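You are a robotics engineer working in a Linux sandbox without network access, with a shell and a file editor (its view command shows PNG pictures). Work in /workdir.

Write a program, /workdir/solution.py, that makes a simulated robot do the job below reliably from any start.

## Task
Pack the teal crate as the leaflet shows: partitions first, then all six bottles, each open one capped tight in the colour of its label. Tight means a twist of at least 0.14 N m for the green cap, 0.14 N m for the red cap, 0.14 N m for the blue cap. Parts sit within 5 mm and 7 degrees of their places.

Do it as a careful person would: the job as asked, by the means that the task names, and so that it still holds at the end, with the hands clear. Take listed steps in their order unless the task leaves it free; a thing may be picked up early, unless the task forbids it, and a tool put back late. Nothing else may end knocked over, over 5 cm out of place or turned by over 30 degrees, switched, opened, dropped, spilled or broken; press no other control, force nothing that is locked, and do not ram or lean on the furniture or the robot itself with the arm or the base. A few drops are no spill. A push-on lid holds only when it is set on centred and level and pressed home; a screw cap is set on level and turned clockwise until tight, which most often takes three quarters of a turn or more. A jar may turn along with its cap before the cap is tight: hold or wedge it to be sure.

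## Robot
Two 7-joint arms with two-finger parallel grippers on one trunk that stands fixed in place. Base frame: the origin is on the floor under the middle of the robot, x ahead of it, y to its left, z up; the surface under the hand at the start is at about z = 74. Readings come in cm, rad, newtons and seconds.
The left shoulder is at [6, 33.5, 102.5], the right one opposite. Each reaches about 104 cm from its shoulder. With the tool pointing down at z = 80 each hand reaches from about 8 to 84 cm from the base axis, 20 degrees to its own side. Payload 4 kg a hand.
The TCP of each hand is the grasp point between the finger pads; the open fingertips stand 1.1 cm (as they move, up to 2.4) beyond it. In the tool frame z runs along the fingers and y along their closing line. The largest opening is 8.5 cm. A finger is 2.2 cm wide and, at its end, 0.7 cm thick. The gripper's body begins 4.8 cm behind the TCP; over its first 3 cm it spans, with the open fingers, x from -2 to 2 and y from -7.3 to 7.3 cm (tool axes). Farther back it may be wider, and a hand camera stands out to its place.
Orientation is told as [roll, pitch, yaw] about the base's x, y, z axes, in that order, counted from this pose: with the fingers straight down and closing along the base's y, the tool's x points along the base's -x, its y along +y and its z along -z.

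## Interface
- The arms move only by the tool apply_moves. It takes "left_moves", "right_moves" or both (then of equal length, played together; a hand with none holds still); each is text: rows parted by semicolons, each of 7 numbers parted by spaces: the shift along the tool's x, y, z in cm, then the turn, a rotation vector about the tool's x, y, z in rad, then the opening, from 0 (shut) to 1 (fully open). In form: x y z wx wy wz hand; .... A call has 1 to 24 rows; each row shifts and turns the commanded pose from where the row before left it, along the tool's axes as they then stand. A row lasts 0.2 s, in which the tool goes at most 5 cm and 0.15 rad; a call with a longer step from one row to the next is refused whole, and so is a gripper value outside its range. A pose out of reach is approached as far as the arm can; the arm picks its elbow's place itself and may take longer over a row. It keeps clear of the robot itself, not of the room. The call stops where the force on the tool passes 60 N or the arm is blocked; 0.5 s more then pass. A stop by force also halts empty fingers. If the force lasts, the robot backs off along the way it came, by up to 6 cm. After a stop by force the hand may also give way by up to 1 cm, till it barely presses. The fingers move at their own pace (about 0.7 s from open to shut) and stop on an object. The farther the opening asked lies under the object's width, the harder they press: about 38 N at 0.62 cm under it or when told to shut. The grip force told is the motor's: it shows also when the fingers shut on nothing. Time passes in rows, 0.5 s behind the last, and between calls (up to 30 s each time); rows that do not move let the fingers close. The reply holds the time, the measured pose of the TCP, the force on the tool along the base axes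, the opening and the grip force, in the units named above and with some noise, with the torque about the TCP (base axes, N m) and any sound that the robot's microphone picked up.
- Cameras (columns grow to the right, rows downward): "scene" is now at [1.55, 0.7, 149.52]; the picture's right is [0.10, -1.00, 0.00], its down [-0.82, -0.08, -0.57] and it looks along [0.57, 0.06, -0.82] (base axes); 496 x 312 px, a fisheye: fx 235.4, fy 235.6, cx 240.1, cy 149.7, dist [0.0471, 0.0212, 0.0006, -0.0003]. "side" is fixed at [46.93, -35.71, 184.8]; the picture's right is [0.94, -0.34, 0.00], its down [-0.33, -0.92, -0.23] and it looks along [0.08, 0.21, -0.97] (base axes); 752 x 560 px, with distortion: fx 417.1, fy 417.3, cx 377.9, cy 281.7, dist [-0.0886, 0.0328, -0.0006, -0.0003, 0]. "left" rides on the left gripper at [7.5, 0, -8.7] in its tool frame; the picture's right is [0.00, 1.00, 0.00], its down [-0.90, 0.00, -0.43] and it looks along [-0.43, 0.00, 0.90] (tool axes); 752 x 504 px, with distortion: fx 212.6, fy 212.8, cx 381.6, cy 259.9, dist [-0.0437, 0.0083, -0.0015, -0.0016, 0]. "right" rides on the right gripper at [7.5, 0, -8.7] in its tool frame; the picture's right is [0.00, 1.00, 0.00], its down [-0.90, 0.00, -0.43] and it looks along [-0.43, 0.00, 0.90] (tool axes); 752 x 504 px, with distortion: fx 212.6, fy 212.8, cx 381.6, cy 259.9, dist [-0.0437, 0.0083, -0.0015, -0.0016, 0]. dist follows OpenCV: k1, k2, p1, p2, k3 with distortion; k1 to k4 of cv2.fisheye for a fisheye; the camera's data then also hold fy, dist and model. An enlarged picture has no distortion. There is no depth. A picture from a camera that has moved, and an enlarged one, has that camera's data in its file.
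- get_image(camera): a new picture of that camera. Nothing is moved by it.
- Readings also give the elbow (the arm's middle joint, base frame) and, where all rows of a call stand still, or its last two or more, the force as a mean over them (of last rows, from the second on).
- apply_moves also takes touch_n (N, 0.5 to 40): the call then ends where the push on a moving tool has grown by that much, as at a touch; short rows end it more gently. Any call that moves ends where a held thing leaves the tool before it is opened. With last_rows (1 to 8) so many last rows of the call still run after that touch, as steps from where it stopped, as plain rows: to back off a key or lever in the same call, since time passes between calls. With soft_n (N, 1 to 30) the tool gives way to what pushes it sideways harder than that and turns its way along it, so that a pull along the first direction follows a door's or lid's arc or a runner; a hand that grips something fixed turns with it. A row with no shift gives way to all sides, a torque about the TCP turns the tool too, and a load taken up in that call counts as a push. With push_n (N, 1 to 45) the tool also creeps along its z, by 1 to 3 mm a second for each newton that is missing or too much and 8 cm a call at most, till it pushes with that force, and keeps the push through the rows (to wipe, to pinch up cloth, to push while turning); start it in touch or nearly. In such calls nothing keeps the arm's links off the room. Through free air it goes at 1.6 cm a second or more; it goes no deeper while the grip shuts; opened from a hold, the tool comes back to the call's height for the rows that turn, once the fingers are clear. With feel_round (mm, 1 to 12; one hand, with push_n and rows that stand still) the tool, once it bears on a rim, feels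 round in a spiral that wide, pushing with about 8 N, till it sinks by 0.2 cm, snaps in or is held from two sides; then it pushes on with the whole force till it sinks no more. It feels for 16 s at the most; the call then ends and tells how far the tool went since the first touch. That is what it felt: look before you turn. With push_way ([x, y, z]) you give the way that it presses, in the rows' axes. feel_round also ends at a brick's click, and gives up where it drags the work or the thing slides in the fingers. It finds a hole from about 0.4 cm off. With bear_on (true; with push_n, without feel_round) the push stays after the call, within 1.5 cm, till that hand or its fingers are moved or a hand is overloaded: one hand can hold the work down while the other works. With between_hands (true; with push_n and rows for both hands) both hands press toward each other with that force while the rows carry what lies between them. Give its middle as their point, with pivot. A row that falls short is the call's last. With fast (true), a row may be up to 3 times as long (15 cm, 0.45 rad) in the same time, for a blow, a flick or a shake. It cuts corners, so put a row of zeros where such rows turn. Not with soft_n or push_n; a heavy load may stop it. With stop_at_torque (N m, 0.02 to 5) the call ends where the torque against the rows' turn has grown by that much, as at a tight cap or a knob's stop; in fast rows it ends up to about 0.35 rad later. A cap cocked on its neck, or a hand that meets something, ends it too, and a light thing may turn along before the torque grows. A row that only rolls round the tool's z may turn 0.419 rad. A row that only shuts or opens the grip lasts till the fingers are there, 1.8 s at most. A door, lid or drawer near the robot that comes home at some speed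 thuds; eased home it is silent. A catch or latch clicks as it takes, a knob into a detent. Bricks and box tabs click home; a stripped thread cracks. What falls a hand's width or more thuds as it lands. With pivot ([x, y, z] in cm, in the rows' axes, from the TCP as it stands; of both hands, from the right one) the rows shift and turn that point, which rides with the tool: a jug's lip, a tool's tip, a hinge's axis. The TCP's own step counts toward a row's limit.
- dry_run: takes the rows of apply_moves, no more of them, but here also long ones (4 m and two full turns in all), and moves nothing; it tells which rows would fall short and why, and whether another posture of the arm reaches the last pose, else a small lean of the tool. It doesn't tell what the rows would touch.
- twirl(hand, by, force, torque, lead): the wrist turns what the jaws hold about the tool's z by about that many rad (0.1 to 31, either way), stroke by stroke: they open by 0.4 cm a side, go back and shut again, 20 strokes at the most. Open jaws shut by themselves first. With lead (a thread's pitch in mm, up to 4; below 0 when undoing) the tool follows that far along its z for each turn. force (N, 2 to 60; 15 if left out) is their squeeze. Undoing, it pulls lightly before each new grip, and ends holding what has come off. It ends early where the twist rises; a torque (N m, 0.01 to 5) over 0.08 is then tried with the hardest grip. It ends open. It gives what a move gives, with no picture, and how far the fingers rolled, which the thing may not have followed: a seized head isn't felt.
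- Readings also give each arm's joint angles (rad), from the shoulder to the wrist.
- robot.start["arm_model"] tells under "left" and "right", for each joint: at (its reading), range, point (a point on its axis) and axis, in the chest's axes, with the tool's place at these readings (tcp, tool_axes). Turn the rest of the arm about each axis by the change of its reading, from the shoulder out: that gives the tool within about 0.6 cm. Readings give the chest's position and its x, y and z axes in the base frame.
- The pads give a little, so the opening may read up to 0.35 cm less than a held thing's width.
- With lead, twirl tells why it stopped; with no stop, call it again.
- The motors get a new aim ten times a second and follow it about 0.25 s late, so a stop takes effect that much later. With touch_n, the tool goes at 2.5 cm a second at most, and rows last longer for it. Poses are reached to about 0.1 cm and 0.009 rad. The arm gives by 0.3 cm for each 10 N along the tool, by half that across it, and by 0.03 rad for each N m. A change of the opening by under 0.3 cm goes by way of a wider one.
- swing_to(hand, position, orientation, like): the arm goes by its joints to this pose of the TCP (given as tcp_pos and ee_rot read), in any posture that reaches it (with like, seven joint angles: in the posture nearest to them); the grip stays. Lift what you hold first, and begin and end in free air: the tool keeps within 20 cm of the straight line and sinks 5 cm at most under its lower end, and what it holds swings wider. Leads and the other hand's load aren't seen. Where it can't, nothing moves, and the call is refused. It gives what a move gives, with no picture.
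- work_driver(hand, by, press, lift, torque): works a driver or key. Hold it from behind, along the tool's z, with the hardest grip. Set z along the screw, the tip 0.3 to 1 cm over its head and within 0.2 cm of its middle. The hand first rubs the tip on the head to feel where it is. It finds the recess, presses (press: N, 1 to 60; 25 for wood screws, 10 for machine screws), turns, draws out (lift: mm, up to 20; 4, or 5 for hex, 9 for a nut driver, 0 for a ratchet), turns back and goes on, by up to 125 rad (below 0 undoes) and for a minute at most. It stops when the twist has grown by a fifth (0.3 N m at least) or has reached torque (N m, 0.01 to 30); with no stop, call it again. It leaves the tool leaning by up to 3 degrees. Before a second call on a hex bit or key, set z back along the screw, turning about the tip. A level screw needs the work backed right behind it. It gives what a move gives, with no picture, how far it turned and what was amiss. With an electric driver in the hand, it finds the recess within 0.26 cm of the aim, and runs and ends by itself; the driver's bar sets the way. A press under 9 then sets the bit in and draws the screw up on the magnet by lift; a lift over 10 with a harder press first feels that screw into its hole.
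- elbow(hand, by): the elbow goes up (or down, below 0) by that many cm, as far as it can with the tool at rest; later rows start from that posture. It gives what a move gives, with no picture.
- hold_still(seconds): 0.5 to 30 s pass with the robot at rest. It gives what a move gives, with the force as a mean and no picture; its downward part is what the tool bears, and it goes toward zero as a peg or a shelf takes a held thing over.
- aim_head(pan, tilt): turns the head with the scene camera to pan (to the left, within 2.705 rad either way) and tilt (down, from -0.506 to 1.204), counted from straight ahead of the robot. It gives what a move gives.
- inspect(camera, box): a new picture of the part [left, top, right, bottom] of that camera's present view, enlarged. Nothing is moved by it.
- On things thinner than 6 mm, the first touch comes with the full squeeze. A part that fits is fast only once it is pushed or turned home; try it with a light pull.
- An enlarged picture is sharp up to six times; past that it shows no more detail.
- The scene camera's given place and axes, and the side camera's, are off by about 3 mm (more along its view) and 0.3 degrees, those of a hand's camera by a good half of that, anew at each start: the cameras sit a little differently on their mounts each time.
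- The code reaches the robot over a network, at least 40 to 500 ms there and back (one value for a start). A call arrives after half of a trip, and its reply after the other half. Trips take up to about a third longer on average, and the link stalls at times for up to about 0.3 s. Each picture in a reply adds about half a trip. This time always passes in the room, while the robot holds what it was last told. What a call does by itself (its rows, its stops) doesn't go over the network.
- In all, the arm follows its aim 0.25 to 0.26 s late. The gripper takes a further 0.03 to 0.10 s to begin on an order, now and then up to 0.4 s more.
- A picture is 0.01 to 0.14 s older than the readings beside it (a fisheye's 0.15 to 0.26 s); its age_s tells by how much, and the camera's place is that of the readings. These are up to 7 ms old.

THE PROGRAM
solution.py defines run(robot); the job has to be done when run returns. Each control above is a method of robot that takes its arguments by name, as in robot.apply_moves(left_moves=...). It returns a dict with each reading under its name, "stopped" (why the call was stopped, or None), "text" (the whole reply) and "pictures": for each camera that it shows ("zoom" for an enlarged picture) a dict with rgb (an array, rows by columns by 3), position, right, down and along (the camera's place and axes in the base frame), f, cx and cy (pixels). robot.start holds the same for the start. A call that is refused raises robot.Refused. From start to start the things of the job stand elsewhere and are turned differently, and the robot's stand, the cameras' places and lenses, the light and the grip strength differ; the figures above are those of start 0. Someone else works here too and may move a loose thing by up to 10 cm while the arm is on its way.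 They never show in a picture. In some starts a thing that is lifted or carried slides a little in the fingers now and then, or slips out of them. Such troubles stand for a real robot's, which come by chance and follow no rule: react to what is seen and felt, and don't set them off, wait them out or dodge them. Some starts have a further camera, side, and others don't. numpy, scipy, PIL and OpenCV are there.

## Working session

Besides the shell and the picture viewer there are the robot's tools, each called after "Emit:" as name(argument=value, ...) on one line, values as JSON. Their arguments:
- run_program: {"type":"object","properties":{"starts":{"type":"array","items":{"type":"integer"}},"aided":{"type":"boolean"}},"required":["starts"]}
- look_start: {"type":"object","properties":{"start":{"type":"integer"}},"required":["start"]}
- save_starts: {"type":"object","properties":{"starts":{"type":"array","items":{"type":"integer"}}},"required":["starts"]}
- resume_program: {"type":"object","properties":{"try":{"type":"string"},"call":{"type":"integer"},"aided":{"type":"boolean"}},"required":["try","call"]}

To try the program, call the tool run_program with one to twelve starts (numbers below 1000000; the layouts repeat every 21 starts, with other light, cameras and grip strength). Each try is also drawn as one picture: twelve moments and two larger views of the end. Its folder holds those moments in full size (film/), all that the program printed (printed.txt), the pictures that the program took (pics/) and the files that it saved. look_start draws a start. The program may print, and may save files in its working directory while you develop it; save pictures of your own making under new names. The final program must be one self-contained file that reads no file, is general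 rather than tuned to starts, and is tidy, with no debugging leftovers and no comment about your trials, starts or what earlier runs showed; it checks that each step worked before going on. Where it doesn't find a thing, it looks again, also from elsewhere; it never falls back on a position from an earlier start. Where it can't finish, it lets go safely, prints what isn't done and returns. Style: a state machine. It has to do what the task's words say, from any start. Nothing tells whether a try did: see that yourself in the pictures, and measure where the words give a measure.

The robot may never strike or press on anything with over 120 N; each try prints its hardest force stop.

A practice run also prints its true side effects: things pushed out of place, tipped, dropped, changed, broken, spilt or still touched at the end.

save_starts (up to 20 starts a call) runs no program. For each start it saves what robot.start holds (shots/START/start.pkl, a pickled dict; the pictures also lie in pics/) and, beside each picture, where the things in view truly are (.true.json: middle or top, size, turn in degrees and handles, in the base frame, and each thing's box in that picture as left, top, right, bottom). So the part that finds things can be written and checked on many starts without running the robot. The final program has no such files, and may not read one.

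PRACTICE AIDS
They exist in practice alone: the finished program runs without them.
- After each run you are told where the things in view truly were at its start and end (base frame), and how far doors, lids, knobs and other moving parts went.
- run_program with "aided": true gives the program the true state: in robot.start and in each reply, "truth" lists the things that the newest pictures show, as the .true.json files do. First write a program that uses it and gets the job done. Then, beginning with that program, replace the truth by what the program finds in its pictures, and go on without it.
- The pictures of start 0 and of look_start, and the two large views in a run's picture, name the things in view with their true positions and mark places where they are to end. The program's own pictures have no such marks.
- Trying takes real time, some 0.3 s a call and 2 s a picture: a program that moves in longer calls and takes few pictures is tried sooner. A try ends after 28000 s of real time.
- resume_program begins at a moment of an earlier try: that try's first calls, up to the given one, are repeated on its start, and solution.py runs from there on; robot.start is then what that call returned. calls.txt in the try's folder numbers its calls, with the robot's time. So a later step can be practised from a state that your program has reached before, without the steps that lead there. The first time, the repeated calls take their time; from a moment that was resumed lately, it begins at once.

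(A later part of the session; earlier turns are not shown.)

```bash
cd /workdir && sed -n 1,290p src/5_job.py
```

```text
# --------------------------------------------------------------------------------------------------- job

TRIES = 8                       # for each thing
SNUG = 0.29                     # N m: the twist at which a cap counts as tight, well over the 0.14 asked for
NOTABLE = {"plate": 0.35, "bottle": 0.3, "cap": 0.12}        # a slide in the fingers that is more than noise
FEELERS = ((0, 0), (0, 0), (1, 0), (-1, 0), (0, 1), (0, -1), (2, 0), (-2, 0))       # offsets to try after a bump
LOOKOUTS = ((52, 14), (50, 42), (70, 30), (66, 4))          # spots for the left hand to search from


def shifted(route, before, after):
    """The route moved along with a thing whose frame has changed."""
    result = pose_of(after @ np.linalg.inv(before) @ frame(route))
    result[..., 5] = route[..., 5] + wrapped(result[..., 5] - route[..., 5])
    return result


class Packer:
    """The state machine: each state is a method that does one step, checks it and returns the next state."""

    def __init__(self, robot):
        readings = dict(robot.start)
        self.arms = [Arm(robot, name, readings) for name in ("left", "right")]
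        self.crate, self.holder = Thing("crate", "crate", "teal"), Thing("partition holder", "holder", "wood")
        self.parts = parts_list()
        self.things = [Thing("leaflet", "leaflet", "paper"), self.crate] + self.parts + [self.holder]
        self.eyes = Eyes(robot, self.arms, self.things)
        self.thing, self.arm = self.crate, self.arms[0]     # what is being worked on, and by which arm
        self.plan = self.rescue = self.route = self.first_sight = None
        self.bumps = 0

    def run(self):
        state = self.survey
        for _ in range(600):
            try:
                state = state()
            except Exception as trouble:
                print(f"Trouble with the {self.thing.name}: {trouble}")
                self.thing.failures += 1
                state = self.recover
            if state is None or self.thing.failures >= TRIES:
                break
        self.finish()

    # Moving about

    def other(self, arm):
        return self.arms[arm is self.arms[0]]

    def nearer_arm(self, thing):
        return min(self.arms, key=lambda arm: norm(thing.position - arm.shoulder))

    def travel(self, arm, pose, joints=None):
        """Takes an empty hand to the pose by a swing high over the table."""
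        high = arm.aloft(pose)
        joints = arm.posture(high) if joints is None else joints
        if arm.aim[2] < ALOFT - 1:
            arm.go(arm.aloft(arm.aim))
        between = pose_of(arm.chain(np.linspace(arm.joints, joints, 12)[1:-1])[0])
        if clearance(between, arm.opening, skins(self.things)).min() < 1:
            arm.swing(arm.rest, arm.rest_joints)
        arm.swing(high, joints)
        if pose[2] < high[2] - 0.1:
            arm.go(arm.near_aim(pose))

    def park(self, arm):
        if norm(arm.aim - arm.rest) > 0.1:
            self.travel(arm, arm.rest, arm.rest_joints)
        if arm.opening < FULL_OPENING:
            arm.grip(FULL_OPENING)

    def look_down_on(self, thing, turn=1.5):
        """Brings the nearer hand over the thing, for a clear view of it."""
        arm = self.arm = self.nearer_arm(thing)
        self.park(self.other(arm))
        self.travel(arm, lookout(arm, thing.position, (arm.side * turn) % TURN, 26))
        arm.grip(FULL_OPENING)
        return arm

    def withdraw(self, arm):
        """Lets go and takes the hand straight out from between the things."""
        arm.load, arm.aim = None, arm.pose
        if arm.aim[2] < ALOFT - 1:
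            arm.grip(min(arm.width + SLACK, FULL_OPENING))
            arm.aim, wrist = arm.pose, frame(arm.pose)[:3, 2]
            if wrist[2] < 0.4:
                arm.go(arm.aim + (*4.5 * wrist[:2], 0, 0, 0, 0), pace=0.8)
            arm.go(lifted(arm.aim, 3), arm.aloft(arm.aim, 4), pace=(0.8, 2.5))
        arm.grip(FULL_OPENING)

    def put_down(self, arm):
        """Swings the load over the end of its grasp's route, and lowers it there until it touches."""
        arm.move(arm.overhead(arm.aim))
        arm.swing(arm.overhead(arm.grasp.route[0]), arm.grasp.joints)
        high, near, low = arm.near_aim(arm.grasp.route)
        arm.go(high)
        if not arm.move(near, pace=0.5, touch_n=4):
            arm.move(lifted(low, -0.5), pace=0.25, touch_n=3)

    def back_off(self, grasp):
        """Takes a hand away from a thing that the other one holds."""
        arm = grasp.arm
        arm.load = None
        arm.grip(grasp.opening)
        arm.go(arm.near_aim(grasp.route[0]), pace=0.8)
        self.park(arm)

    # Looking

    def locate(self, thing, arm=None):
        """Finds a thing close to where it is thought to be. Tells its frame before."""
        before = thing.frame
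        if not self.eyes.locate(arm or self.arm, thing):
            raise Trouble(f"the {thing.name} is not where it was")
        if thing.bottle and thing.packed:
            thing.bottle.frame = at(*thing.position[:2], thing.bottle.position[2])
        return before

    def views(self):
        """Sets of pictures of the whole table: first with the hands out of the way, then from more and more spots."""
        for arm in self.arms:
            self.park(arm)
        pictures = self.eyes.head_views() + [self.eyes.overview(arm.name) for arm in self.arms]
        yield pictures
        for (x, y), arm in itertools.product(LOOKOUTS, self.arms):
            self.park(self.other(arm))
            self.travel(arm, lookout(arm, np.array([x, y * arm.side]), np.pi + 1.6 * arm.side, 36))
            pictures = pictures[-2:] + [self.eyes.overview(arm.name)]
            yield pictures

    def close_ups(self, thing, points):
        """Pictures of the points round a thing, from those of three sides that a hand can get to."""
        arm = self.arm = self.nearer_arm(thing)
        self.park(self.other(arm))
        pictures = []
        for turn in (0.9, 3.0, 5.2)[::-arm.side]:
            with contextlib.suppress(Trouble):
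                self.travel(arm, lookout(arm, points.mean(0), turn, 25))
                pictures.append(self.eyes.picture(arm.name, points))
        return pictures

    def search(self, wanted):
        """Looks for all that stands on the table, for as long as a wanted thing is missing. Tells what is missing."""
        missing = [thing for thing in self.things if thing.kind != "plate" and not thing.packed]
        for pictures in self.views():
            missing = [thing for thing in missing if not self.eyes.find(thing, pictures, places(thing))]
            if not set(missing) & set(wanted):
                break
        return missing

    def seat(self):
        """Where the present thing belongs."""
        if self.thing.bottle:
            return at(*self.thing.bottle.position) @ at(z=CAP_HOME)
        return self.crate.frame @ self.thing.seat

    def check_load(self):
        """Checks that the load is still in the fingers, and follows it where it has slid."""
        arm = self.arm
        if not arm.holding:
            raise Trouble("it slipped out of the fingers")
        slide = self.eyes.in_hand(arm, arm.grasp.hold) @ np.linalg.inv(self.first_sight)
        slid = norm(carried(slide, arm.load.ends) - arm.load.ends).max()
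        arm.hold = slide @ arm.grasp.hold if slid > NOTABLE[arm.load.kind] else arm.grasp.hold
        arm.load.frame = frame(arm.pose) @ np.linalg.inv(arm.hold)

    # States that prepare the job

    def survey(self):
        """Looks over the table for the crate."""
        if self.crate in self.search([self.crate]):
            raise Trouble("it is nowhere to be seen")
        return self.calibrate

    def calibrate(self):
        """Learns how the cameras sit on their mounts, from views of the crate from several sides."""
        for arm in self.arms:
            pictures = []
            for turn, height in ((0.7, 28), (2.2, 19), (4.1, 28), (5.6, 19))[::-arm.side]:
                self.travel(arm, lookout(arm, self.crate.position, turn, height))
                if not pictures:
                    self.locate(self.crate, arm)
                pictures.append(self.eyes.picture(arm.name, self.crate.surroundings(1.5)))
            self.eyes.calibrate_hand(arm, pictures, self.crate)
            self.park(arm)
        self.eyes.calibrate_head(self.crate)
        return self.choose_side

    def choose_side(self):
        """The crate is alike both ways round: the open bottles go to the side where the hands can tighten them."""
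        def cost(side):
            model = [Thing("crate", "crate", "teal", frame=side)] + parts_list()
            for part in model[1:]:
                part.frame, part.capped = side @ part.seat, True
            fixed = [thing for thing in model + self.things[:1] if thing.kind != "cap"]
            plans = [plan_tightening(self.arms, cap, cap.bottle.position, -side[:3, 1], skins(fixed, cap.bottle))
                     for cap in model if cap.kind == "cap"]
            return sum(plan.cost if plan else 100 for plan in plans)

        self.search([thing for thing in self.things if thing.kind not in ("leaflet", "plate")])
        sides = [side for side in (self.crate.frame, self.crate.frame @ at(yaw=np.pi)) if side[0, 1] > -0.5]
        self.crate.frame = min(sides, key=cost) if len(sides) > 1 else sides[0]
        return self.choose_part

    def choose_part(self):
        """Takes the parts in the leaflet's order, and then the caps that are still to be tightened."""
        for self.thing in self.parts:
            if self.thing.round and self.thing.frame is None and not self.thing.failures:
                return self.find_fallen
        for self.thing in self.parts:
            if self.thing.frame is None:
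                return self.find_partitions if self.thing.kind == "plate" else self.find_fallen
            if not self.thing.packed:
                return self.approach
        for self.thing in self.parts:
            if self.thing.kind == "cap" and not self.thing.tight:
                return self.hold_bottle
        return self.inspect_work

    def find_partitions(self):
        """Finds from above how the holder is turned and which partition stands in which groove."""
        if self.holder.frame is None:
            raise Trouble("its holder is nowhere to be seen")
        arm = self.look_down_on(self.holder, 1.5 + 0.7 * (self.thing.failures % 3))
        pictures = [self.eyes.picture(arm.name, self.holder.surroundings(7))]
        if not self.eyes.find(self.holder, pictures, places(self.holder, 6)):
            raise Trouble("its holder is not where it was")
        self.eyes.find_plates([self.eyes.picture(arm.name, self.holder.surroundings(3))], self.holder)
        return self.find_fallen if self.thing.frame is None else self.approach

    # States that bring a part to its place

    def approach(self):
        """Brings a hand over the thing and looks whether it is still there."""
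        thing, before = self.thing, self.thing.frame
        direct = None if thing.fallen else plan_transfer(self.arms, thing, self.seat(), self.things)
        self.rescue = None if direct else plan_rescue(self.arms, thing, self.seat(), self.things)
        if not direct and not self.rescue:
            raise Trouble("no hand can take it")
        plan = self.plan = direct or self.rescue.pick
        arm = self.arm = plan.arm
        self.park(self.other(arm))
        self.travel(arm, plan.route[0], plan.joints)
        if self.eyes.refresh(arm):
            return self.approach
        if not thing.fallen:
            self.locate(thing)
        if distance(before, thing.frame) > 1.5:
            return self.approach
        plan.route = arm.near_aim(shifted(plan.route, before, thing.frame))
        return self.grasp

    def grasp(self):
        """Looks once more from just above the thing, then goes down round it and shuts the fingers."""
        arm, thing, plan = self.arm, self.thing, self.plan
        arm.go(plan.route[1], opening=plan.opening)
        before = self.locate(thing)
        if distance(before, thing.frame) > 1:
            return self.approach
        plan.route = shifted(plan.route, before, thing.frame)
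        arm.go(plan.route[1])
        if arm.move(plan.route[2], pace=0.35, touch_n=4):
            raise Trouble("the fingers met something on the way down")
        arm.settle(plan.route[2])
        thing.base, self.bumps = None, 0
        arm.take(thing, plan)
        return self.lift_fallen if self.rescue else self.lift

    def lift(self):
        """Notes how the thing looks in the fingers, and lifts it off."""
        arm, (_, near, low) = self.arm, self.plan.route
        arm.wait()
        self.first_sight = self.eyes.in_hand(arm, arm.hold) if self.thing.round else arm.hold
        arm.go(near if self.thing.kind == "plate" else lifted(low, SKIM[self.thing.kind]), pace=0.6)
        return self.carry

    def carry(self):
        """Carries the thing a stretch of its way, and looks ahead before the next one."""
        arm = self.arm
        if self.thing.round or not arm.holding:
            self.check_load()
        self.eyes.refresh(arm)
        self.route, poses, heights = plan_delivery(arm, self.seat(), self.things)
        stops = [index for index in range(4, min(10, len(poses) - 5)) if heights[index:index + 2].max() < 4]
        arm.go(*poses[:stops[-1] + 1 if stops else None], pace=STRIDE + 0.1)
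        return self.carry if stops else self.line_up

    def line_up(self):
        """Looks where exactly the thing's place is, and brings it right over that."""
        arm, thing, seat, hover = self.arm, self.thing, self.seat(), self.arm.aim
```

```bash
cd /workdir && sed -n 290,560p src/5_job.py
```

```text
        arm, thing, seat, hover = self.arm, self.thing, self.seat(), self.arm.aim
        goal = frame(self.route[2]) @ np.linalg.inv(arm.hold)
        self.check_load()
        if not self.eyes.locate(arm, self.crate) and not self.eyes.refresh(arm):
            raise Trouble("the crate is not where it was")
        if distance(seat, self.seat()) > 1.2:
            return self.carry
        if thing.kind == "cap":
            arm.go(lifted(hover, 2), over_mouth(arm, thing.bottle, self.eyes.mounts[arm.name][:3, 3]), pace=2)
            self.eyes.locate_mouth(arm, thing.bottle)
            arm.go(lifted(hover, 2), hover, pace=2)
        low = arm.near_aim(pose_of(self.seat() @ np.linalg.inv(seat) @ goal @ arm.hold))
        self.route = np.array([self.route[0], lifted(low, entry_height(thing) + 0.6), low])
        return self.insert

    def insert(self):
        """Lowers the thing by feel; where it bumps into something, it is lined up again a little to one side."""
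        arm, thing = self.arm, self.thing
        offset = at(yaw=self.route[2, 5])[:3, :2] @ FEELERS[self.bumps] * (0.25 if thing.kind == "bottle" else 0.17)
        _, entry, low = self.route + (*offset, 0, 0, 0)
        arm.go(arm.eased(lifted(entry, max(arm.aim[2] - entry[2], 0)), reach=72.7), pace=1.0)
        if not arm.move(entry, pace=0.4, touch_n=4):
            arm.settle(entry)
            if thing.kind == "cap":
                arm.move(lifted(low, -0.2), pace=0.12, touch_n=2.5)
            elif not arm.move(lifted(entry, -1.8), pace=0.1, touch_n=2.5 + self.bumps / 2):
                arm.move(lifted(low, 0.6), lifted(low, -0.6), pace=(0.4, 0.12), touch_n=4 + self.bumps)
            if arm.holding and arm.pose[2] - low[2] < (0.75 if thing.kind == "cap" else 1.4):
                return self.screw if thing.kind == "cap" else self.release
        self.bumps += 1
        arm.go(lifted(arm.aim, entry[2] + 0.7 - arm.aim[2]), pace=0.8)
        if self.bumps == len(FEELERS):
            raise Trouble("it does not go into its place")
        return self.line_up

    def screw(self):
        """Turns the cap down its thread under a light push, stroke by stroke, until the bottle turns along."""
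        arm, cap = self.arm, self.thing
        axis, start, turned, angle = cap.position, arm.pose, 0.0, 0.0
        first, last = (free_turn(arm, axis, way, skins(self.things, cap, cap.bottle)) for way in (1, -1))
        down = (-frame(start)[2, :3] * arm.TO_TOOL).tolist()
        arm.load, cap.base, cap.bottle.capped = None, self.crate, True
        while True:
            stroke = min(angle - last, 2.1 * TURN - turned)
            stopped = arm.move(*about_axis(arm.aim, axis, steps(0, -stroke)), spin=0.14, push_n=8, push_way=down)
            if stopped or abs(arm.width - cap.width) > 0.35:
                raise Trouble(f"it does not turn down: {stopped}")
            turned += stroke
            if turned > 2.05 * TURN:
                return self.release
            arm.grip(cap.width + SLACK)
            arm.aim = arm.pose
            sunk = min(start[2] - arm.aim[2], 0.3)
            arm.go(*about_axis(lifted(start, -sunk), axis, steps(angle - stroke, first)), spin=0.14)
            arm.grip(0)
            angle = first

    def release(self):
        """Lets go, goes up and looks whether the thing is in its place."""
        arm, thing = self.arm, self.thing
        self.withdraw(arm)
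        self.eyes.locate(arm, self.crate)
        thing.frame = at(*thing.position[:2], self.seat()[2, 3]) if thing.round else self.seat()
        thing.base = self.crate
        if not self.eyes.locate(arm, thing):
            raise Trouble("it does not show in its place")
        return self.choose_part

    # States that tighten a cap

    def hold_bottle(self):
        """One hand takes the bottle by its shoulder, so that it cannot turn along with its cap."""
        cap = self.thing
        plan = self.plan = plan_tightening(self.arms, cap, cap.bottle.position, -self.crate.frame[:3, 1],
                                           skins(self.things, cap, cap.bottle))
        if plan is None:
            raise Trouble("the hands cannot both reach it")
        arm, before = plan.holder, cap.bottle.frame
        self.arm = arm
        self.park(plan.turner)
        self.travel(arm, plan.holder_route[0], plan.holder_joints)
        if self.eyes.refresh(arm):
            return self.hold_bottle
        self.locate(cap)
        plan.holder_route = shifted(plan.holder_route, before, cap.bottle.frame)
        plan.turner_route = shifted(plan.turner_route, before, cap.bottle.frame)
        arm.go(plan.holder_route[1], pace=1.5, spin=0.08, opening=SHOULDER_WIDTH + 1.0)
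        arm.settle(plan.holder_route[1])
        if arm.move(plan.holder_route[2], pace=0.3, touch_n=4):
            raise Trouble("the holding hand met something")
        arm.settle(plan.holder_route[2])
        arm.grip(0)
        if abs(arm.width - SHOULDER_WIDTH) > 0.5:
            raise Trouble(f"the holding hand shut to {arm.width} cm")
        return self.take_cap

    def take_cap(self):
        """The other hand comes down round the cap."""
        cap, plan = self.thing, self.plan
        arm, before = plan.turner, cap.bottle.frame
        self.arm = arm
        self.travel(arm, plan.turner_route[0], plan.turner_joints)
        self.locate(cap)
        self.route = shifted(plan.turner_route, before, cap.bottle.frame)
        arm.go(self.route[1], opening=cap.width + 1.0)
        arm.settle(self.route[1])
        if arm.move(self.route[2], pace=0.3, touch_n=4):
            raise Trouble("the turning hand met something")
        return self.tighten

    def tighten(self):
        """Turns the cap in small steps, with a grip light enough to slip before the thread strips."""
        arm, cap, low, twists = self.arm, self.thing, self.route[2], [0.0]
        for stroke in range(8):
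            arm.settle(low)
            arm.wait()
            rest = arm.reading("torque")[2]
            arm.grip(cap.width - 0.5 - 0.1 * stroke)
            for pose in about_axis(low, cap.bottle.position, -np.arange(0.1, self.plan.stroke, 0.1)):
                arm.go(pose)
                arm.wait()
                twists.append(arm.reading("torque")[2] - rest)
                if np.mean(sorted(twists)[-2:]) > SNUG:
                    cap.tight = True
                    return self.let_go
            arm.grip(cap.width + SLACK)
            arm.go(*about_axis(low, cap.bottle.position, steps(arm.aim[5] - low[5], 0)), spin=0.14)
        raise Trouble("it does not get tight")

    def let_go(self):
        """Takes the turning hand away, then the holding one."""
        plan = self.plan
        self.withdraw(plan.turner)
        self.eyes.locate(plan.turner, self.crate)
        self.locate(self.thing)
        self.park(plan.turner)
        plan.holder.grip(SHOULDER_WIDTH + 1.0)
        plan.holder.go(plan.holder_route[1], plan.holder_route[0], pace=(0.8, 1.5), spin=0.08)
        return self.choose_part

    # States that get a fallen part upright

    def find_fallen(self):
        """Searches the table for the thing lying any way round, and makes sure of it from close by."""
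        thing = self.thing
        everywhere = grid(*(np.arange(*span, 1.3) for span in (*WORKSPACE, (TABLE + 0.4, CLEAR))))
        around = grid(*[np.linspace(-1, 1, 17)] * 3) * (4 if thing.kind == "cap" else 9)
        for pictures in self.views():
            if self.eyes.find_tumbled(thing, pictures, everywhere):
                points = thing.middle[:3, 3] + around
                if self.eyes.find_tumbled(thing, self.close_ups(thing, points), points):
                    return self.choose_part
            thing.lose()
        raise Trouble("it is nowhere to be seen")

    def lift_fallen(self):
        """Lifts the thing high enough to be turned over."""
        arm, (high, near, _) = self.arm, self.plan.route
        arm.go(near, high, pace=(0.6, 1.5))
        arm.move(arm.overhead(high))
        if not arm.holding:
            raise Trouble("it slipped out of the fingers")
        return self.hand_over if self.rescue.giving else self.land

    def hand_over(self):
        """One hand holds the thing out in mid-air, and the other takes it by a better hold."""
        thing, giving, taking = self.thing, self.rescue.giving, self.rescue.taking
        arm = taking.arm
        giving.arm.swing(giving.route[1], giving.joints)
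        arm.grip(taking.opening)
        arm.swing(taking.route[0], taking.joints)
        try:
            self.locate(thing, arm)
            near, there = arm.near_aim(pose_of(thing.frame @ taking.hold @ at(z=np.array([5, 0]))))
            arm.go(near, pace=1.0)
            if arm.move(there, pace=0.35, touch_n=4):
                raise Trouble("the second hand met something")
            arm.settle(there)
            arm.take(thing, self.rescue.landing)
        except Trouble:
            self.back_off(taking)
            raise
        self.arm = arm
        self.back_off(giving)
        return self.land

    def land(self):
        """Turns the thing upright. A partition is then carried on; anything else is stood on the table first."""
        arm, thing = self.arm, self.thing
        arm.grasp, self.first_sight = self.rescue.landing, arm.hold
        if thing.kind == "plate":
            arm.swing(arm.overhead(arm.grasp.route[0]), arm.grasp.joints)
            return self.carry
        self.put_down(arm)
        self.withdraw(arm)
        thing.lose()
        thing.failures += 1
        return self.find_fallen

    # States that check and mend

    def inspect_work(self):
        """Looks from above whether every bottle and cap is in its place."""
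        self.thing = self.crate
        self.look_down_on(self.crate)
        self.locate(self.crate)
        for self.thing in self.parts:
            if self.thing.round:
                self.locate(self.thing)
        return None

    def free_hands(self):
        for arm in sorted(self.arms, key=lambda arm: abs(arm.pose[4])):
            if arm.holding:
                self.put_down(arm)
            self.withdraw(arm)

    def recover(self):
        """Frees both hands after a step has failed, and looks where the things are now."""
        thing = self.thing
        self.free_hands()
        if thing is self.crate and not any(part.packed for part in self.parts):
            return self.survey
        in_crate = thing.frame is not None and norm((thing.position - self.crate.position)[:2]) < 8
        for other in self.search([self.crate]):
            if other.round:
                other.lose()
        if thing is not self.crate:
            if in_crate:
                return self.look_in_crate
            thing.lose()
        return self.choose_part

    def look_in_crate(self):
        """Looks whether the present thing is in its place after all."""
        thing = self.thing
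        arm = self.look_down_on(self.crate, 0.8 + 0.7 * (thing.failures % 3))
        self.locate(self.crate)
        thing.frame, thing.base = self.seat(), self.crate
        if not self.eyes.locate(arm, thing):
            thing.lose()
        if thing.bottle:
            thing.bottle.capped = thing.packed
        return self.choose_part

    def finish(self):
        """Leaves the hands empty and clear of the things, and tells what is not done."""
        try:
            self.free_hands()
            for arm in self.arms:
                self.park(arm)
        except Exception as trouble:
            print(f"The hands could not be parked: {trouble}")
        undone = [f"the {part.name} is not {'tight' if part.packed else 'in its place'}"
                  for part in self.parts if not part.packed or part.kind == "cap" and not part.tight]
        print("Not done: " + "; ".join(undone) if undone else "The crate is packed and the caps are tight.")


def run(robot):
    Packer(robot).run()
```

```bash
cd /workdir && cat src/3_sight.py src/3b_eyes.py | head -330
```

```text
# ------------------------------------------------------------------------------------------------- sight

# Hue and its tolerance in degrees, then the ranges of saturation and brightness, with the table as white.
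COLOURS = {
    "teal": (176, 17, (0.25, 2), (0.1, 2)),
    "green": (129, 20, (0.25, 2), (0.2, 2)),
    "blue": (220, 20, (0.25, 2), (0.2, 2)),
    "red": (0, 10, (0.4, 2), (0.35, 2)),
    "yellow": (51, 12, (0.4, 2), (0.5, 2)),
    "white": (0, 180, (-1, 0.16), (0.6, 3)),
    "paper": (0, 180, (-1, 0.14), (1.15, 3)),
    "black": (0, 180, (-1, 0.14), (-1, 0.48)),
    "dark red": (2, 9, (0.27, 0.65), (0.35, 1.1)),
    "brown": (19, 10, (0.17, 0.48), (0.3, 0.8)),
    "orange": (16, 7, (0.35, 2), (0.55, 2)),
    "cream": (52, 25, (0.07, 0.22), (0.6, 1.5)),
    "gold": (44, 8, (0.3, 0.75), (0.55, 2)),
    "wood": (32, 10, (0.2, 0.55), (0.15, 1.5)),
    "tan": (34, 11, (0.12, 0.27), (0.55, 1.5)),
    "card": (38, 17, (0.1, 0.28), (0.4, 1.5)),
}


def shades(rgb):
    """Colours as two parts of chroma and a brightness."""
    red, green, blue = np.moveaxis(rgb, -1, 0)
    return red - (green + blue) / 2, 0.866 * (green - blue), np.maximum(np.maximum(red, green), blue)


def likeness(rgb, colour):
    """From 0 to 1: how well the colours match the named one."""
    def within(value, span, soft):
        return np.clip(np.minimum(value - span[0], span[1] - value) / soft + 0.7, 0, 1)

    hue, tolerance, saturation, brightness = COLOURS[colour]
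    reddish, yellowish, bright = shades(rgb)
    off_hue = abs(wrapped(np.arctan2(yellowish, reddish) - np.radians(hue)))
    return (within(np.degrees(off_hue), (-180, tolerance + 2), 8) * within(bright, brightness, 0.15)
            * within(np.hypot(reddish, yellowish) / (bright + 0.1), saturation, 0.06))


def camera_frame(data):
    result = np.eye(4)
    result[:3] = np.column_stack([data["right"], data["down"], data["along"], data["position"]])
    return result


class Picture:
    """An enlarged picture with its camera, and maps of what the robot and other things hide in it."""

    def __init__(self, data, camera, robot_solids):
        self.camera, self.focal, self.middle = camera, data["f"], np.array([data["cx"], data["cy"]])
        self.rgb = np.float32(data["rgb"])
        self.size = np.array(self.rgb.shape[1::-1])
        self.blind = self.painted(robot_solids, lambda corners: 1.0) > 0
        self.hide_behind([], [])
        self.maps = {}

    def project(self, points):
        local = (points - self.camera[:3, 3]) @ self.camera[:3, :3]
        return local[..., :2] / np.maximum(local[..., 2:], 1) * self.focal + self.middle

    def nearness(self, points):
        return 1 / (1 + norm(points[..., :2] - self.camera[:2, 3]))

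    def painted(self, solids, value):
        """A map of the highest value of the convex solids that cover each pixel."""
        image = np.zeros(self.rgb.shape[:2], np.float32)
        for corners in sorted(solids, key=value):
            if ((corners - self.camera[:3, 3]) @ self.camera[:3, 2]).min() > 0.3:
                hull = cv2.convexHull(np.int32(np.clip(self.project(corners), -3e4, 3e4)))
                cv2.fillConvexPoly(image, hull, value(corners))
        return cv2.dilate(image, np.ones((7, 7)))

    def hide_behind(self, solids, lookalikes):
        """Seen from above, a solid hides what lies lower than its top and beyond its near side.

        Where a look-alike shows, nothing can be told.
        """
        self.unclear = self.blind | (self.painted(lookalikes, lambda corners: 1.0) > 0)
        self.tops = self.painted(solids, lambda corners: corners[:, 2].max())
        self.fronts = self.painted(solids, lambda corners: self.nearness(
            np.clip(self.camera[:3, 3], corners.min(0), corners.max(0))))

    def read(self, image, points):
        """The image's values where the points show, and whether they do show."""
        pixels = np.rint(self.project(points)).astype(int)
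        inside = np.clip(pixels, 3, self.size - 4)
        place = inside[..., 1], inside[..., 0]
        hidden = (self.tops[place] > points[..., 2] + 0.45) & (self.fronts[place] > self.nearness(points))
        return image[place], (inside == pixels).all(-1) & ~hidden & ~self.unclear[place]

    def table_colour(self):
        """The colour of the bare table, or None if too little of it shows."""
        colours, shown = self.read(self.rgb, grid(np.arange(42, 86, 0.7), np.arange(-54, 48, 0.7), [TABLE]))
        bright = colours.mean(1)
        grey = shown & (np.ptp(colours, axis=1) < 0.22 * bright) & (bright > 70)
        if grey.sum() < 25:
            return None
        return np.median(colours[grey & (bright >= np.percentile(bright[grey], 40))], 0)

    def colour_map(self, colour):
        if colour not in self.maps:
            self.maps[colour] = cv2.blur(likeness(self.rgb, colour), (3, 3))
        return self.maps[colour]

    def contour(self, pieces, place):
        """Points on the outlines that show of the pieces, the way out in the picture, and the colours either side."""
        pieces = sorted(pieces, key=lambda piece: norm(carried(place, piece.corners).mean(0) - self.camera[:3, 3]))
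        polygons = []
        for piece in pieces:
            pixels = self.project(carried(place, piece.corners))
            order = cv2.convexHull(np.float32(pixels), returnPoints=False)[:, 0]
            sides = np.roll(pixels[order], -1, 0) - pixels[order]
            outwards = sides[:, ::-1] * (1, -1) / (norm(sides)[:, None] + 1e-9)
            polygons.append((piece.corners[order], norm(sides), outwards, (outwards * pixels[order]).sum(1)))
        found, names = [], np.array([piece.colour for piece in pieces])
        plain = len(set(names)) == 1
        for index, (corners, lengths, outwards, _) in enumerate(polygons):
            counts = np.clip(lengths // 4, 8 if len(lengths) == 4 else 1, 40).astype(int)
            side = np.repeat(np.arange(len(counts)), counts)
            share = np.concatenate([(np.arange(count) + 0.5) / count for count in counts])[:, None]
            points = corners[side] * (1 - share) + np.roll(corners, -1, 0)[side] * share
            shown = self.read(self.blind, carried(place, points))[1]
            beside = self.project(carried(place, points)) + 0.5 * outwards[side]
            within = np.array([(beside @ normals.T < limits).all(1) for _, _, normals, limits in polygons])
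            within[index] = False
            shown &= ~within[:None if plain else index].any(0)
            colours = np.where(within.any(0), names[within.argmax(0)], "")
            colours = np.column_stack([np.full(len(side), names[index]), colours])
            found.append((points[shown], outwards[side][shown], colours[shown]))
        return [np.concatenate(part) for part in zip(*found)]

    def edges(self, pixels, outwards, colours, reach):
        """Along a line across each outline point: how far out each step in colour lies, and how well it fits."""
        offsets = np.arange(-reach - 5.0, reach + 6)
        lines = pixels[:, None] + offsets[:, None] * outwards[:, None]
        rgb = np.mean([cv2.remap(self.rgb, np.float32(lines + shift * outwards[:, None, ::-1] * (1, -1)), None,
                                 cv2.INTER_LINEAR, borderMode=cv2.BORDER_REPLICATE) for shift in (-1.5, 0, 1.5)], 0)
        reddish, yellowish, bright = shades(rgb)
        slopes = ndimage.gaussian_filter1d([reddish, yellowish, 0.7 * rgb.mean(2)], 1.0, axis=2, order=1)
        step = np.linalg.norm(slopes, axis=0)
        before, after = np.roll(step, 1, 1), np.roll(step, -1, 1)
        peak = (step > before) & (step >= after) & (abs(offsets) <= reach)
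        like = np.zeros_like(step)
        for sign, names in zip((1, -1), colours.T):
            for colour in set(names) - {""}:
                like[names == colour] += sign * likeness(rgb[names == colour], colour)
        like = ndimage.uniform_filter1d(like, 3, axis=1)
        leaves = np.clip(np.roll(like, 3, 1) - np.roll(like, -3, 1), 0, 1)
        contrast = (step / (bright + 0.2)) ** 2
        return (offsets + peak * (after - before) / (2 * (2 * step - before - after) + 1e-9),
                peak * contrast / (contrast + 0.02 ** 2) * (0.3 + 0.7 * leaves))


def colour_scores(pieces, frames, pictures):
    """From 0 to 1 for each frame: how well the pictures show the pieces' colours there. What is hidden counts 0.25."""
    scores, weights = [], []
    for piece in pieces:
        points = carried(frames, piece.spots)
        matches, count, faced = np.zeros((3,) + points.shape[:2])
        for picture in pictures:
            like, shown = picture.read(picture.colour_map(piece.colour), points)
            facing = True
            if piece.facing is not None:
                ray = picture.camera[:3, 3] - points
                square = (piece.facing @ np.swapaxes(frames[:, :3, :3], 1, 2) * ray).sum(2) / norm(ray)
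                facing = np.clip(2.5 * square - 0.25, 0, 1)
            matches, count, faced = matches + like * shown * facing, count + shown * facing, np.maximum(faced, facing)
        scores.append((((matches + 0.0075) / (count + 0.03) * faced).sum(1) + 0.125) / (faced.sum(1) + 0.5))
        weights.append(np.clip(faced.mean(1), 0.01, 0.35))
    return np.exp(np.average(np.log(scores), 0, np.array(weights)))


@dataclass
class Fit:
    change: np.ndarray
    error: np.ndarray           # of each part of the change
    quality: float              # from 0 to 1: how much of the outline lies on fitting edges
    points: int


def align(pieces, pictures, place, spread):
    """Lays the pieces' outlines on the pictures' edges.

    place(change, picture) gives the pieces' frame after a change, whose parts may be off by the given spread.
    """
    spread = np.array(spread, float)
    free = np.diag(spread)[spread > 0]
    amounts, fit = np.zeros(len(free)), Fit(0 * spread, spread, 0.0, 0)
    for share in (1.0, 0.15):
        lines = []
        for picture in pictures:
            now = place(amounts @ free, picture)
            points, outwards, colours = picture.contour(pieces, now)
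            if len(points):
                pixels = picture.project(carried(now, points))
                moved = [picture.project(carried(place(amounts @ free + step / 100, picture), points)) for step in free]
                lines.append((picture, pixels, outwards, colours, 100 * ((moved - pixels) * outwards).sum(2).T))
        if not lines:
            break
        slopes = np.vstack([line[-1] for line in lines])
        reach = int(np.clip(2 * share * norm(slopes).max(), 4, 70))
        offsets, strength = map(np.vstack, zip(*[line[0].edges(*line[1:4], reach) for line in lines]))
        width = max(reach / 12, 1.0)
        step = best_guess(slopes, strength, width) if share == 1 else 0 * amounts
        for sigma in np.geomspace(width + 1, 1.0, 6):
            match = strength * np.exp(-0.5 * ((offsets - (slopes @ step)[:, None]) / sigma) ** 2)
            weights = match / (match.sum(1, keepdims=True) + 0.3) / 4
            certainty = (slopes.T * weights.sum(1)) @ slopes + np.eye(len(free))
            step = np.linalg.solve(certainty, slopes.T @ (weights * offsets).sum(1) - amounts)
        amounts = amounts + step
        fit = Fit(amounts @ free, np.sqrt(np.diag(np.linalg.inv(certainty))) @ free,
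                  match.max(1).sum() / (len(slopes) + 8), len(slopes))
    return fit


def best_guess(slopes, strength, width):
    """Out of many changes, the one that brings most outline points onto edges."""
    table = ndimage.gaussian_filter1d(ndimage.maximum_filter1d(strength, int(2 * width) | 1, axis=1), width, axis=1)
    guesses = np.random.default_rng(0).normal(size=(1500, slopes.shape[1])) * np.linspace(0, 1.2, 1500)[:, None] ** 0.5
    columns = np.clip(np.rint(slopes @ guesses.T).astype(int) + table.shape[1] // 2, 0, table.shape[1] - 1)
    return guesses[(np.take_along_axis(table, columns, 1).sum(0) - 0.3 * norm(guesses) ** 2).argmax()]


@dataclass
class Sighting:
    frame: np.ndarray
    colour: float               # from 0 to 1: how well the colours fit
    fit: Fit

    @property
    def score(self):
        return self.colour * self.fit.quality


def sight(pieces, pictures, start, spread, pivot=None):
    """Where the pieces fit the pictures best, within the given spread of the frame."""
    fit = align(pieces, pictures, lambda change, _: nudged(start, change, pivot), spread)
    found = nudged(start, fit.change, pivot)
    return Sighting(found, colour_scores(pieces, found[None], pictures)[0], fit)


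def seek(pieces, pictures, frames, spread):
    """Picks the most likely of many frames by colour, and the best of those by the outline."""
    noise = np.random.default_rng(0).normal(size=(80, 6)) * spread
    scores, sightings = colour_scores(pieces, frames, pictures), []
    enough = 0.7 * scores.max()
    while len(sightings) < 4 and scores.max() >= enough:
        start = frames[scores.argmax()]
        scores[distance(frames, start) < 6 * max(spread)] = -1
        for share in (1.0, 0.5):
            near = nudged(start, share * noise)
            start = near[colour_scores(pieces, near, pictures).argmax()]
        sightings.append(sight(pieces, pictures, start, spread))
    return max(sightings, key=lambda sighting: sighting.score)


def seek_tumbled(thing, pictures, points):
    """Like seek, for a thing that lies any way round: where it was last seen, or at one of the points."""
    random, pieces = np.random.default_rng(0), thing.pieces()
    corners = np.vstack([piece.corners for piece in pieces])[::5 if thing.round else 1]
    around = [Piece(pieces[0].colour, None, thing.halo())]
    middle, unit = at(z=thing.height / 2), np.array([1, 1, 1, 0.25, 0.25, 0.25])

    def on_table(frames):
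        frames[:, 2, 3] += np.maximum(TABLE - carried(frames, corners)[..., 2].min(1), 0)
        return frames

    def rate(frames):
        return colour_scores(pieces, frames, pictures) * (1 - 0.8 * colour_scores(around, frames, pictures))

    glow = colour_scores([Piece(pieces[0].colour, None, np.zeros((1, 3)))], at(*points.T), pictures)
    frames = at(*np.repeat(points[np.argsort(-glow - 0.1 * random.random(len(glow)))[:400]], 40, 0).T)
    frames[:, :3, :3] = Rotation.random(len(frames), random).as_matrix()
    frames = on_table(frames @ at(*-pieces[0].corners.mean(0)))
    scores, starts, sightings = rate(frames), [] if thing.frame is None else [thing.frame], []
    for _ in range(14):
        start = frames[scores.argmax()]
        scores[distance(frames, start) < 8] = -1
        for share in np.geomspace(1.3, 0.2, 9):
            changes = np.vstack([np.zeros(6), share * unit * random.normal(size=(150, 6))])
            near = on_table(nudged(start, changes, start @ middle))
            start = near[rate(near).argmax()]
        starts += [start, levelled(start @ middle) @ np.linalg.inv(middle)]
    for start in starts:
        start = sight(pieces, pictures, start, 0.5 * unit, start @ middle).frame
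        sightings.append(sight(pieces, pictures, start, 0.2 * unit, start @ middle))
    return max(sightings, key=lambda sighting: sighting.score)


def unevenness(pictures, points):
    """How much the brightness varies among the points."""
    spreads = []
    for picture in pictures:
        colours, shown = picture.read(picture.rgb, points)
        if shown.mean() > 0.5:
            bright = colours[shown].mean(1)
            spreads.append(bright.std() / bright.mean())
    return np.median(spreads) if spreads else 0.0


def ring_middle(picture, point):
    """Where, near the point, lies the middle of the rings that a bottle's mouth shows from straight above."""
    offsets = np.arange(-0.6, 0.61, 0.03)
    middles = point + grid(offsets, offsets, [0])
    rings = np.array([ring(radius, 0, 28) for radius in np.arange(0.7, 1.7, 0.035)])
    colours = picture.read(cv2.GaussianBlur(picture.rgb, None, 1.5), middles[:, None, None] + rings)[0]
    steps = np.tanh(15 * np.diff(colours, axis=1)).mean(2)
    return middles[(steps ** 2).sum((1, 2)).argmax()]


# The least score with which a thing counts as found, the same where it is expected and seen steeply from above,
# and how far from a frame its outline is looked for.
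SURE = {"leaflet": 0.15, "crate": 0.3, "holder": 0.2, "plate": 0.3, "bottle": 0.14, "cap": 0.22}
LIKELY = {"crate": 0.2, "holder": 0.2, "plate": 0.15, "bottle": 0.055, "cap": 0.16}
SPREAD = {"leaflet": (0.6, 0.6, 0, 0, 0, 0.04), "crate": (0.6, 0.6, 0, 0, 0, 0.06), "holder": (0.6, 0.6, 0, 0, 0, 0.06),
          "plate": (0.3, 0.1, 0, 0, 0, 0.005), "bottle": (0.4, 0.4, 0, 0, 0, 0), "cap": (0.4, 0.4, 0, 0, 0, 0)}
WORKSPACE = (38, 94), (-64, 58)


def places(thing, reach=None):
    """Frames on the table, all over it or within reach of the thing, so close together that none is missed."""
    step = 1.2 if thing.round else 2.0
    if reach is None:
        xs, ys = (np.arange(*span, step) for span in WORKSPACE)
    else:
        xs, ys = thing.position[:2, None] + step * np.arange(-(reach // step), reach // step + 1)
    yaw = -np.pi / 2 if thing.frame is None else pose_of(thing.frame)[5]
```

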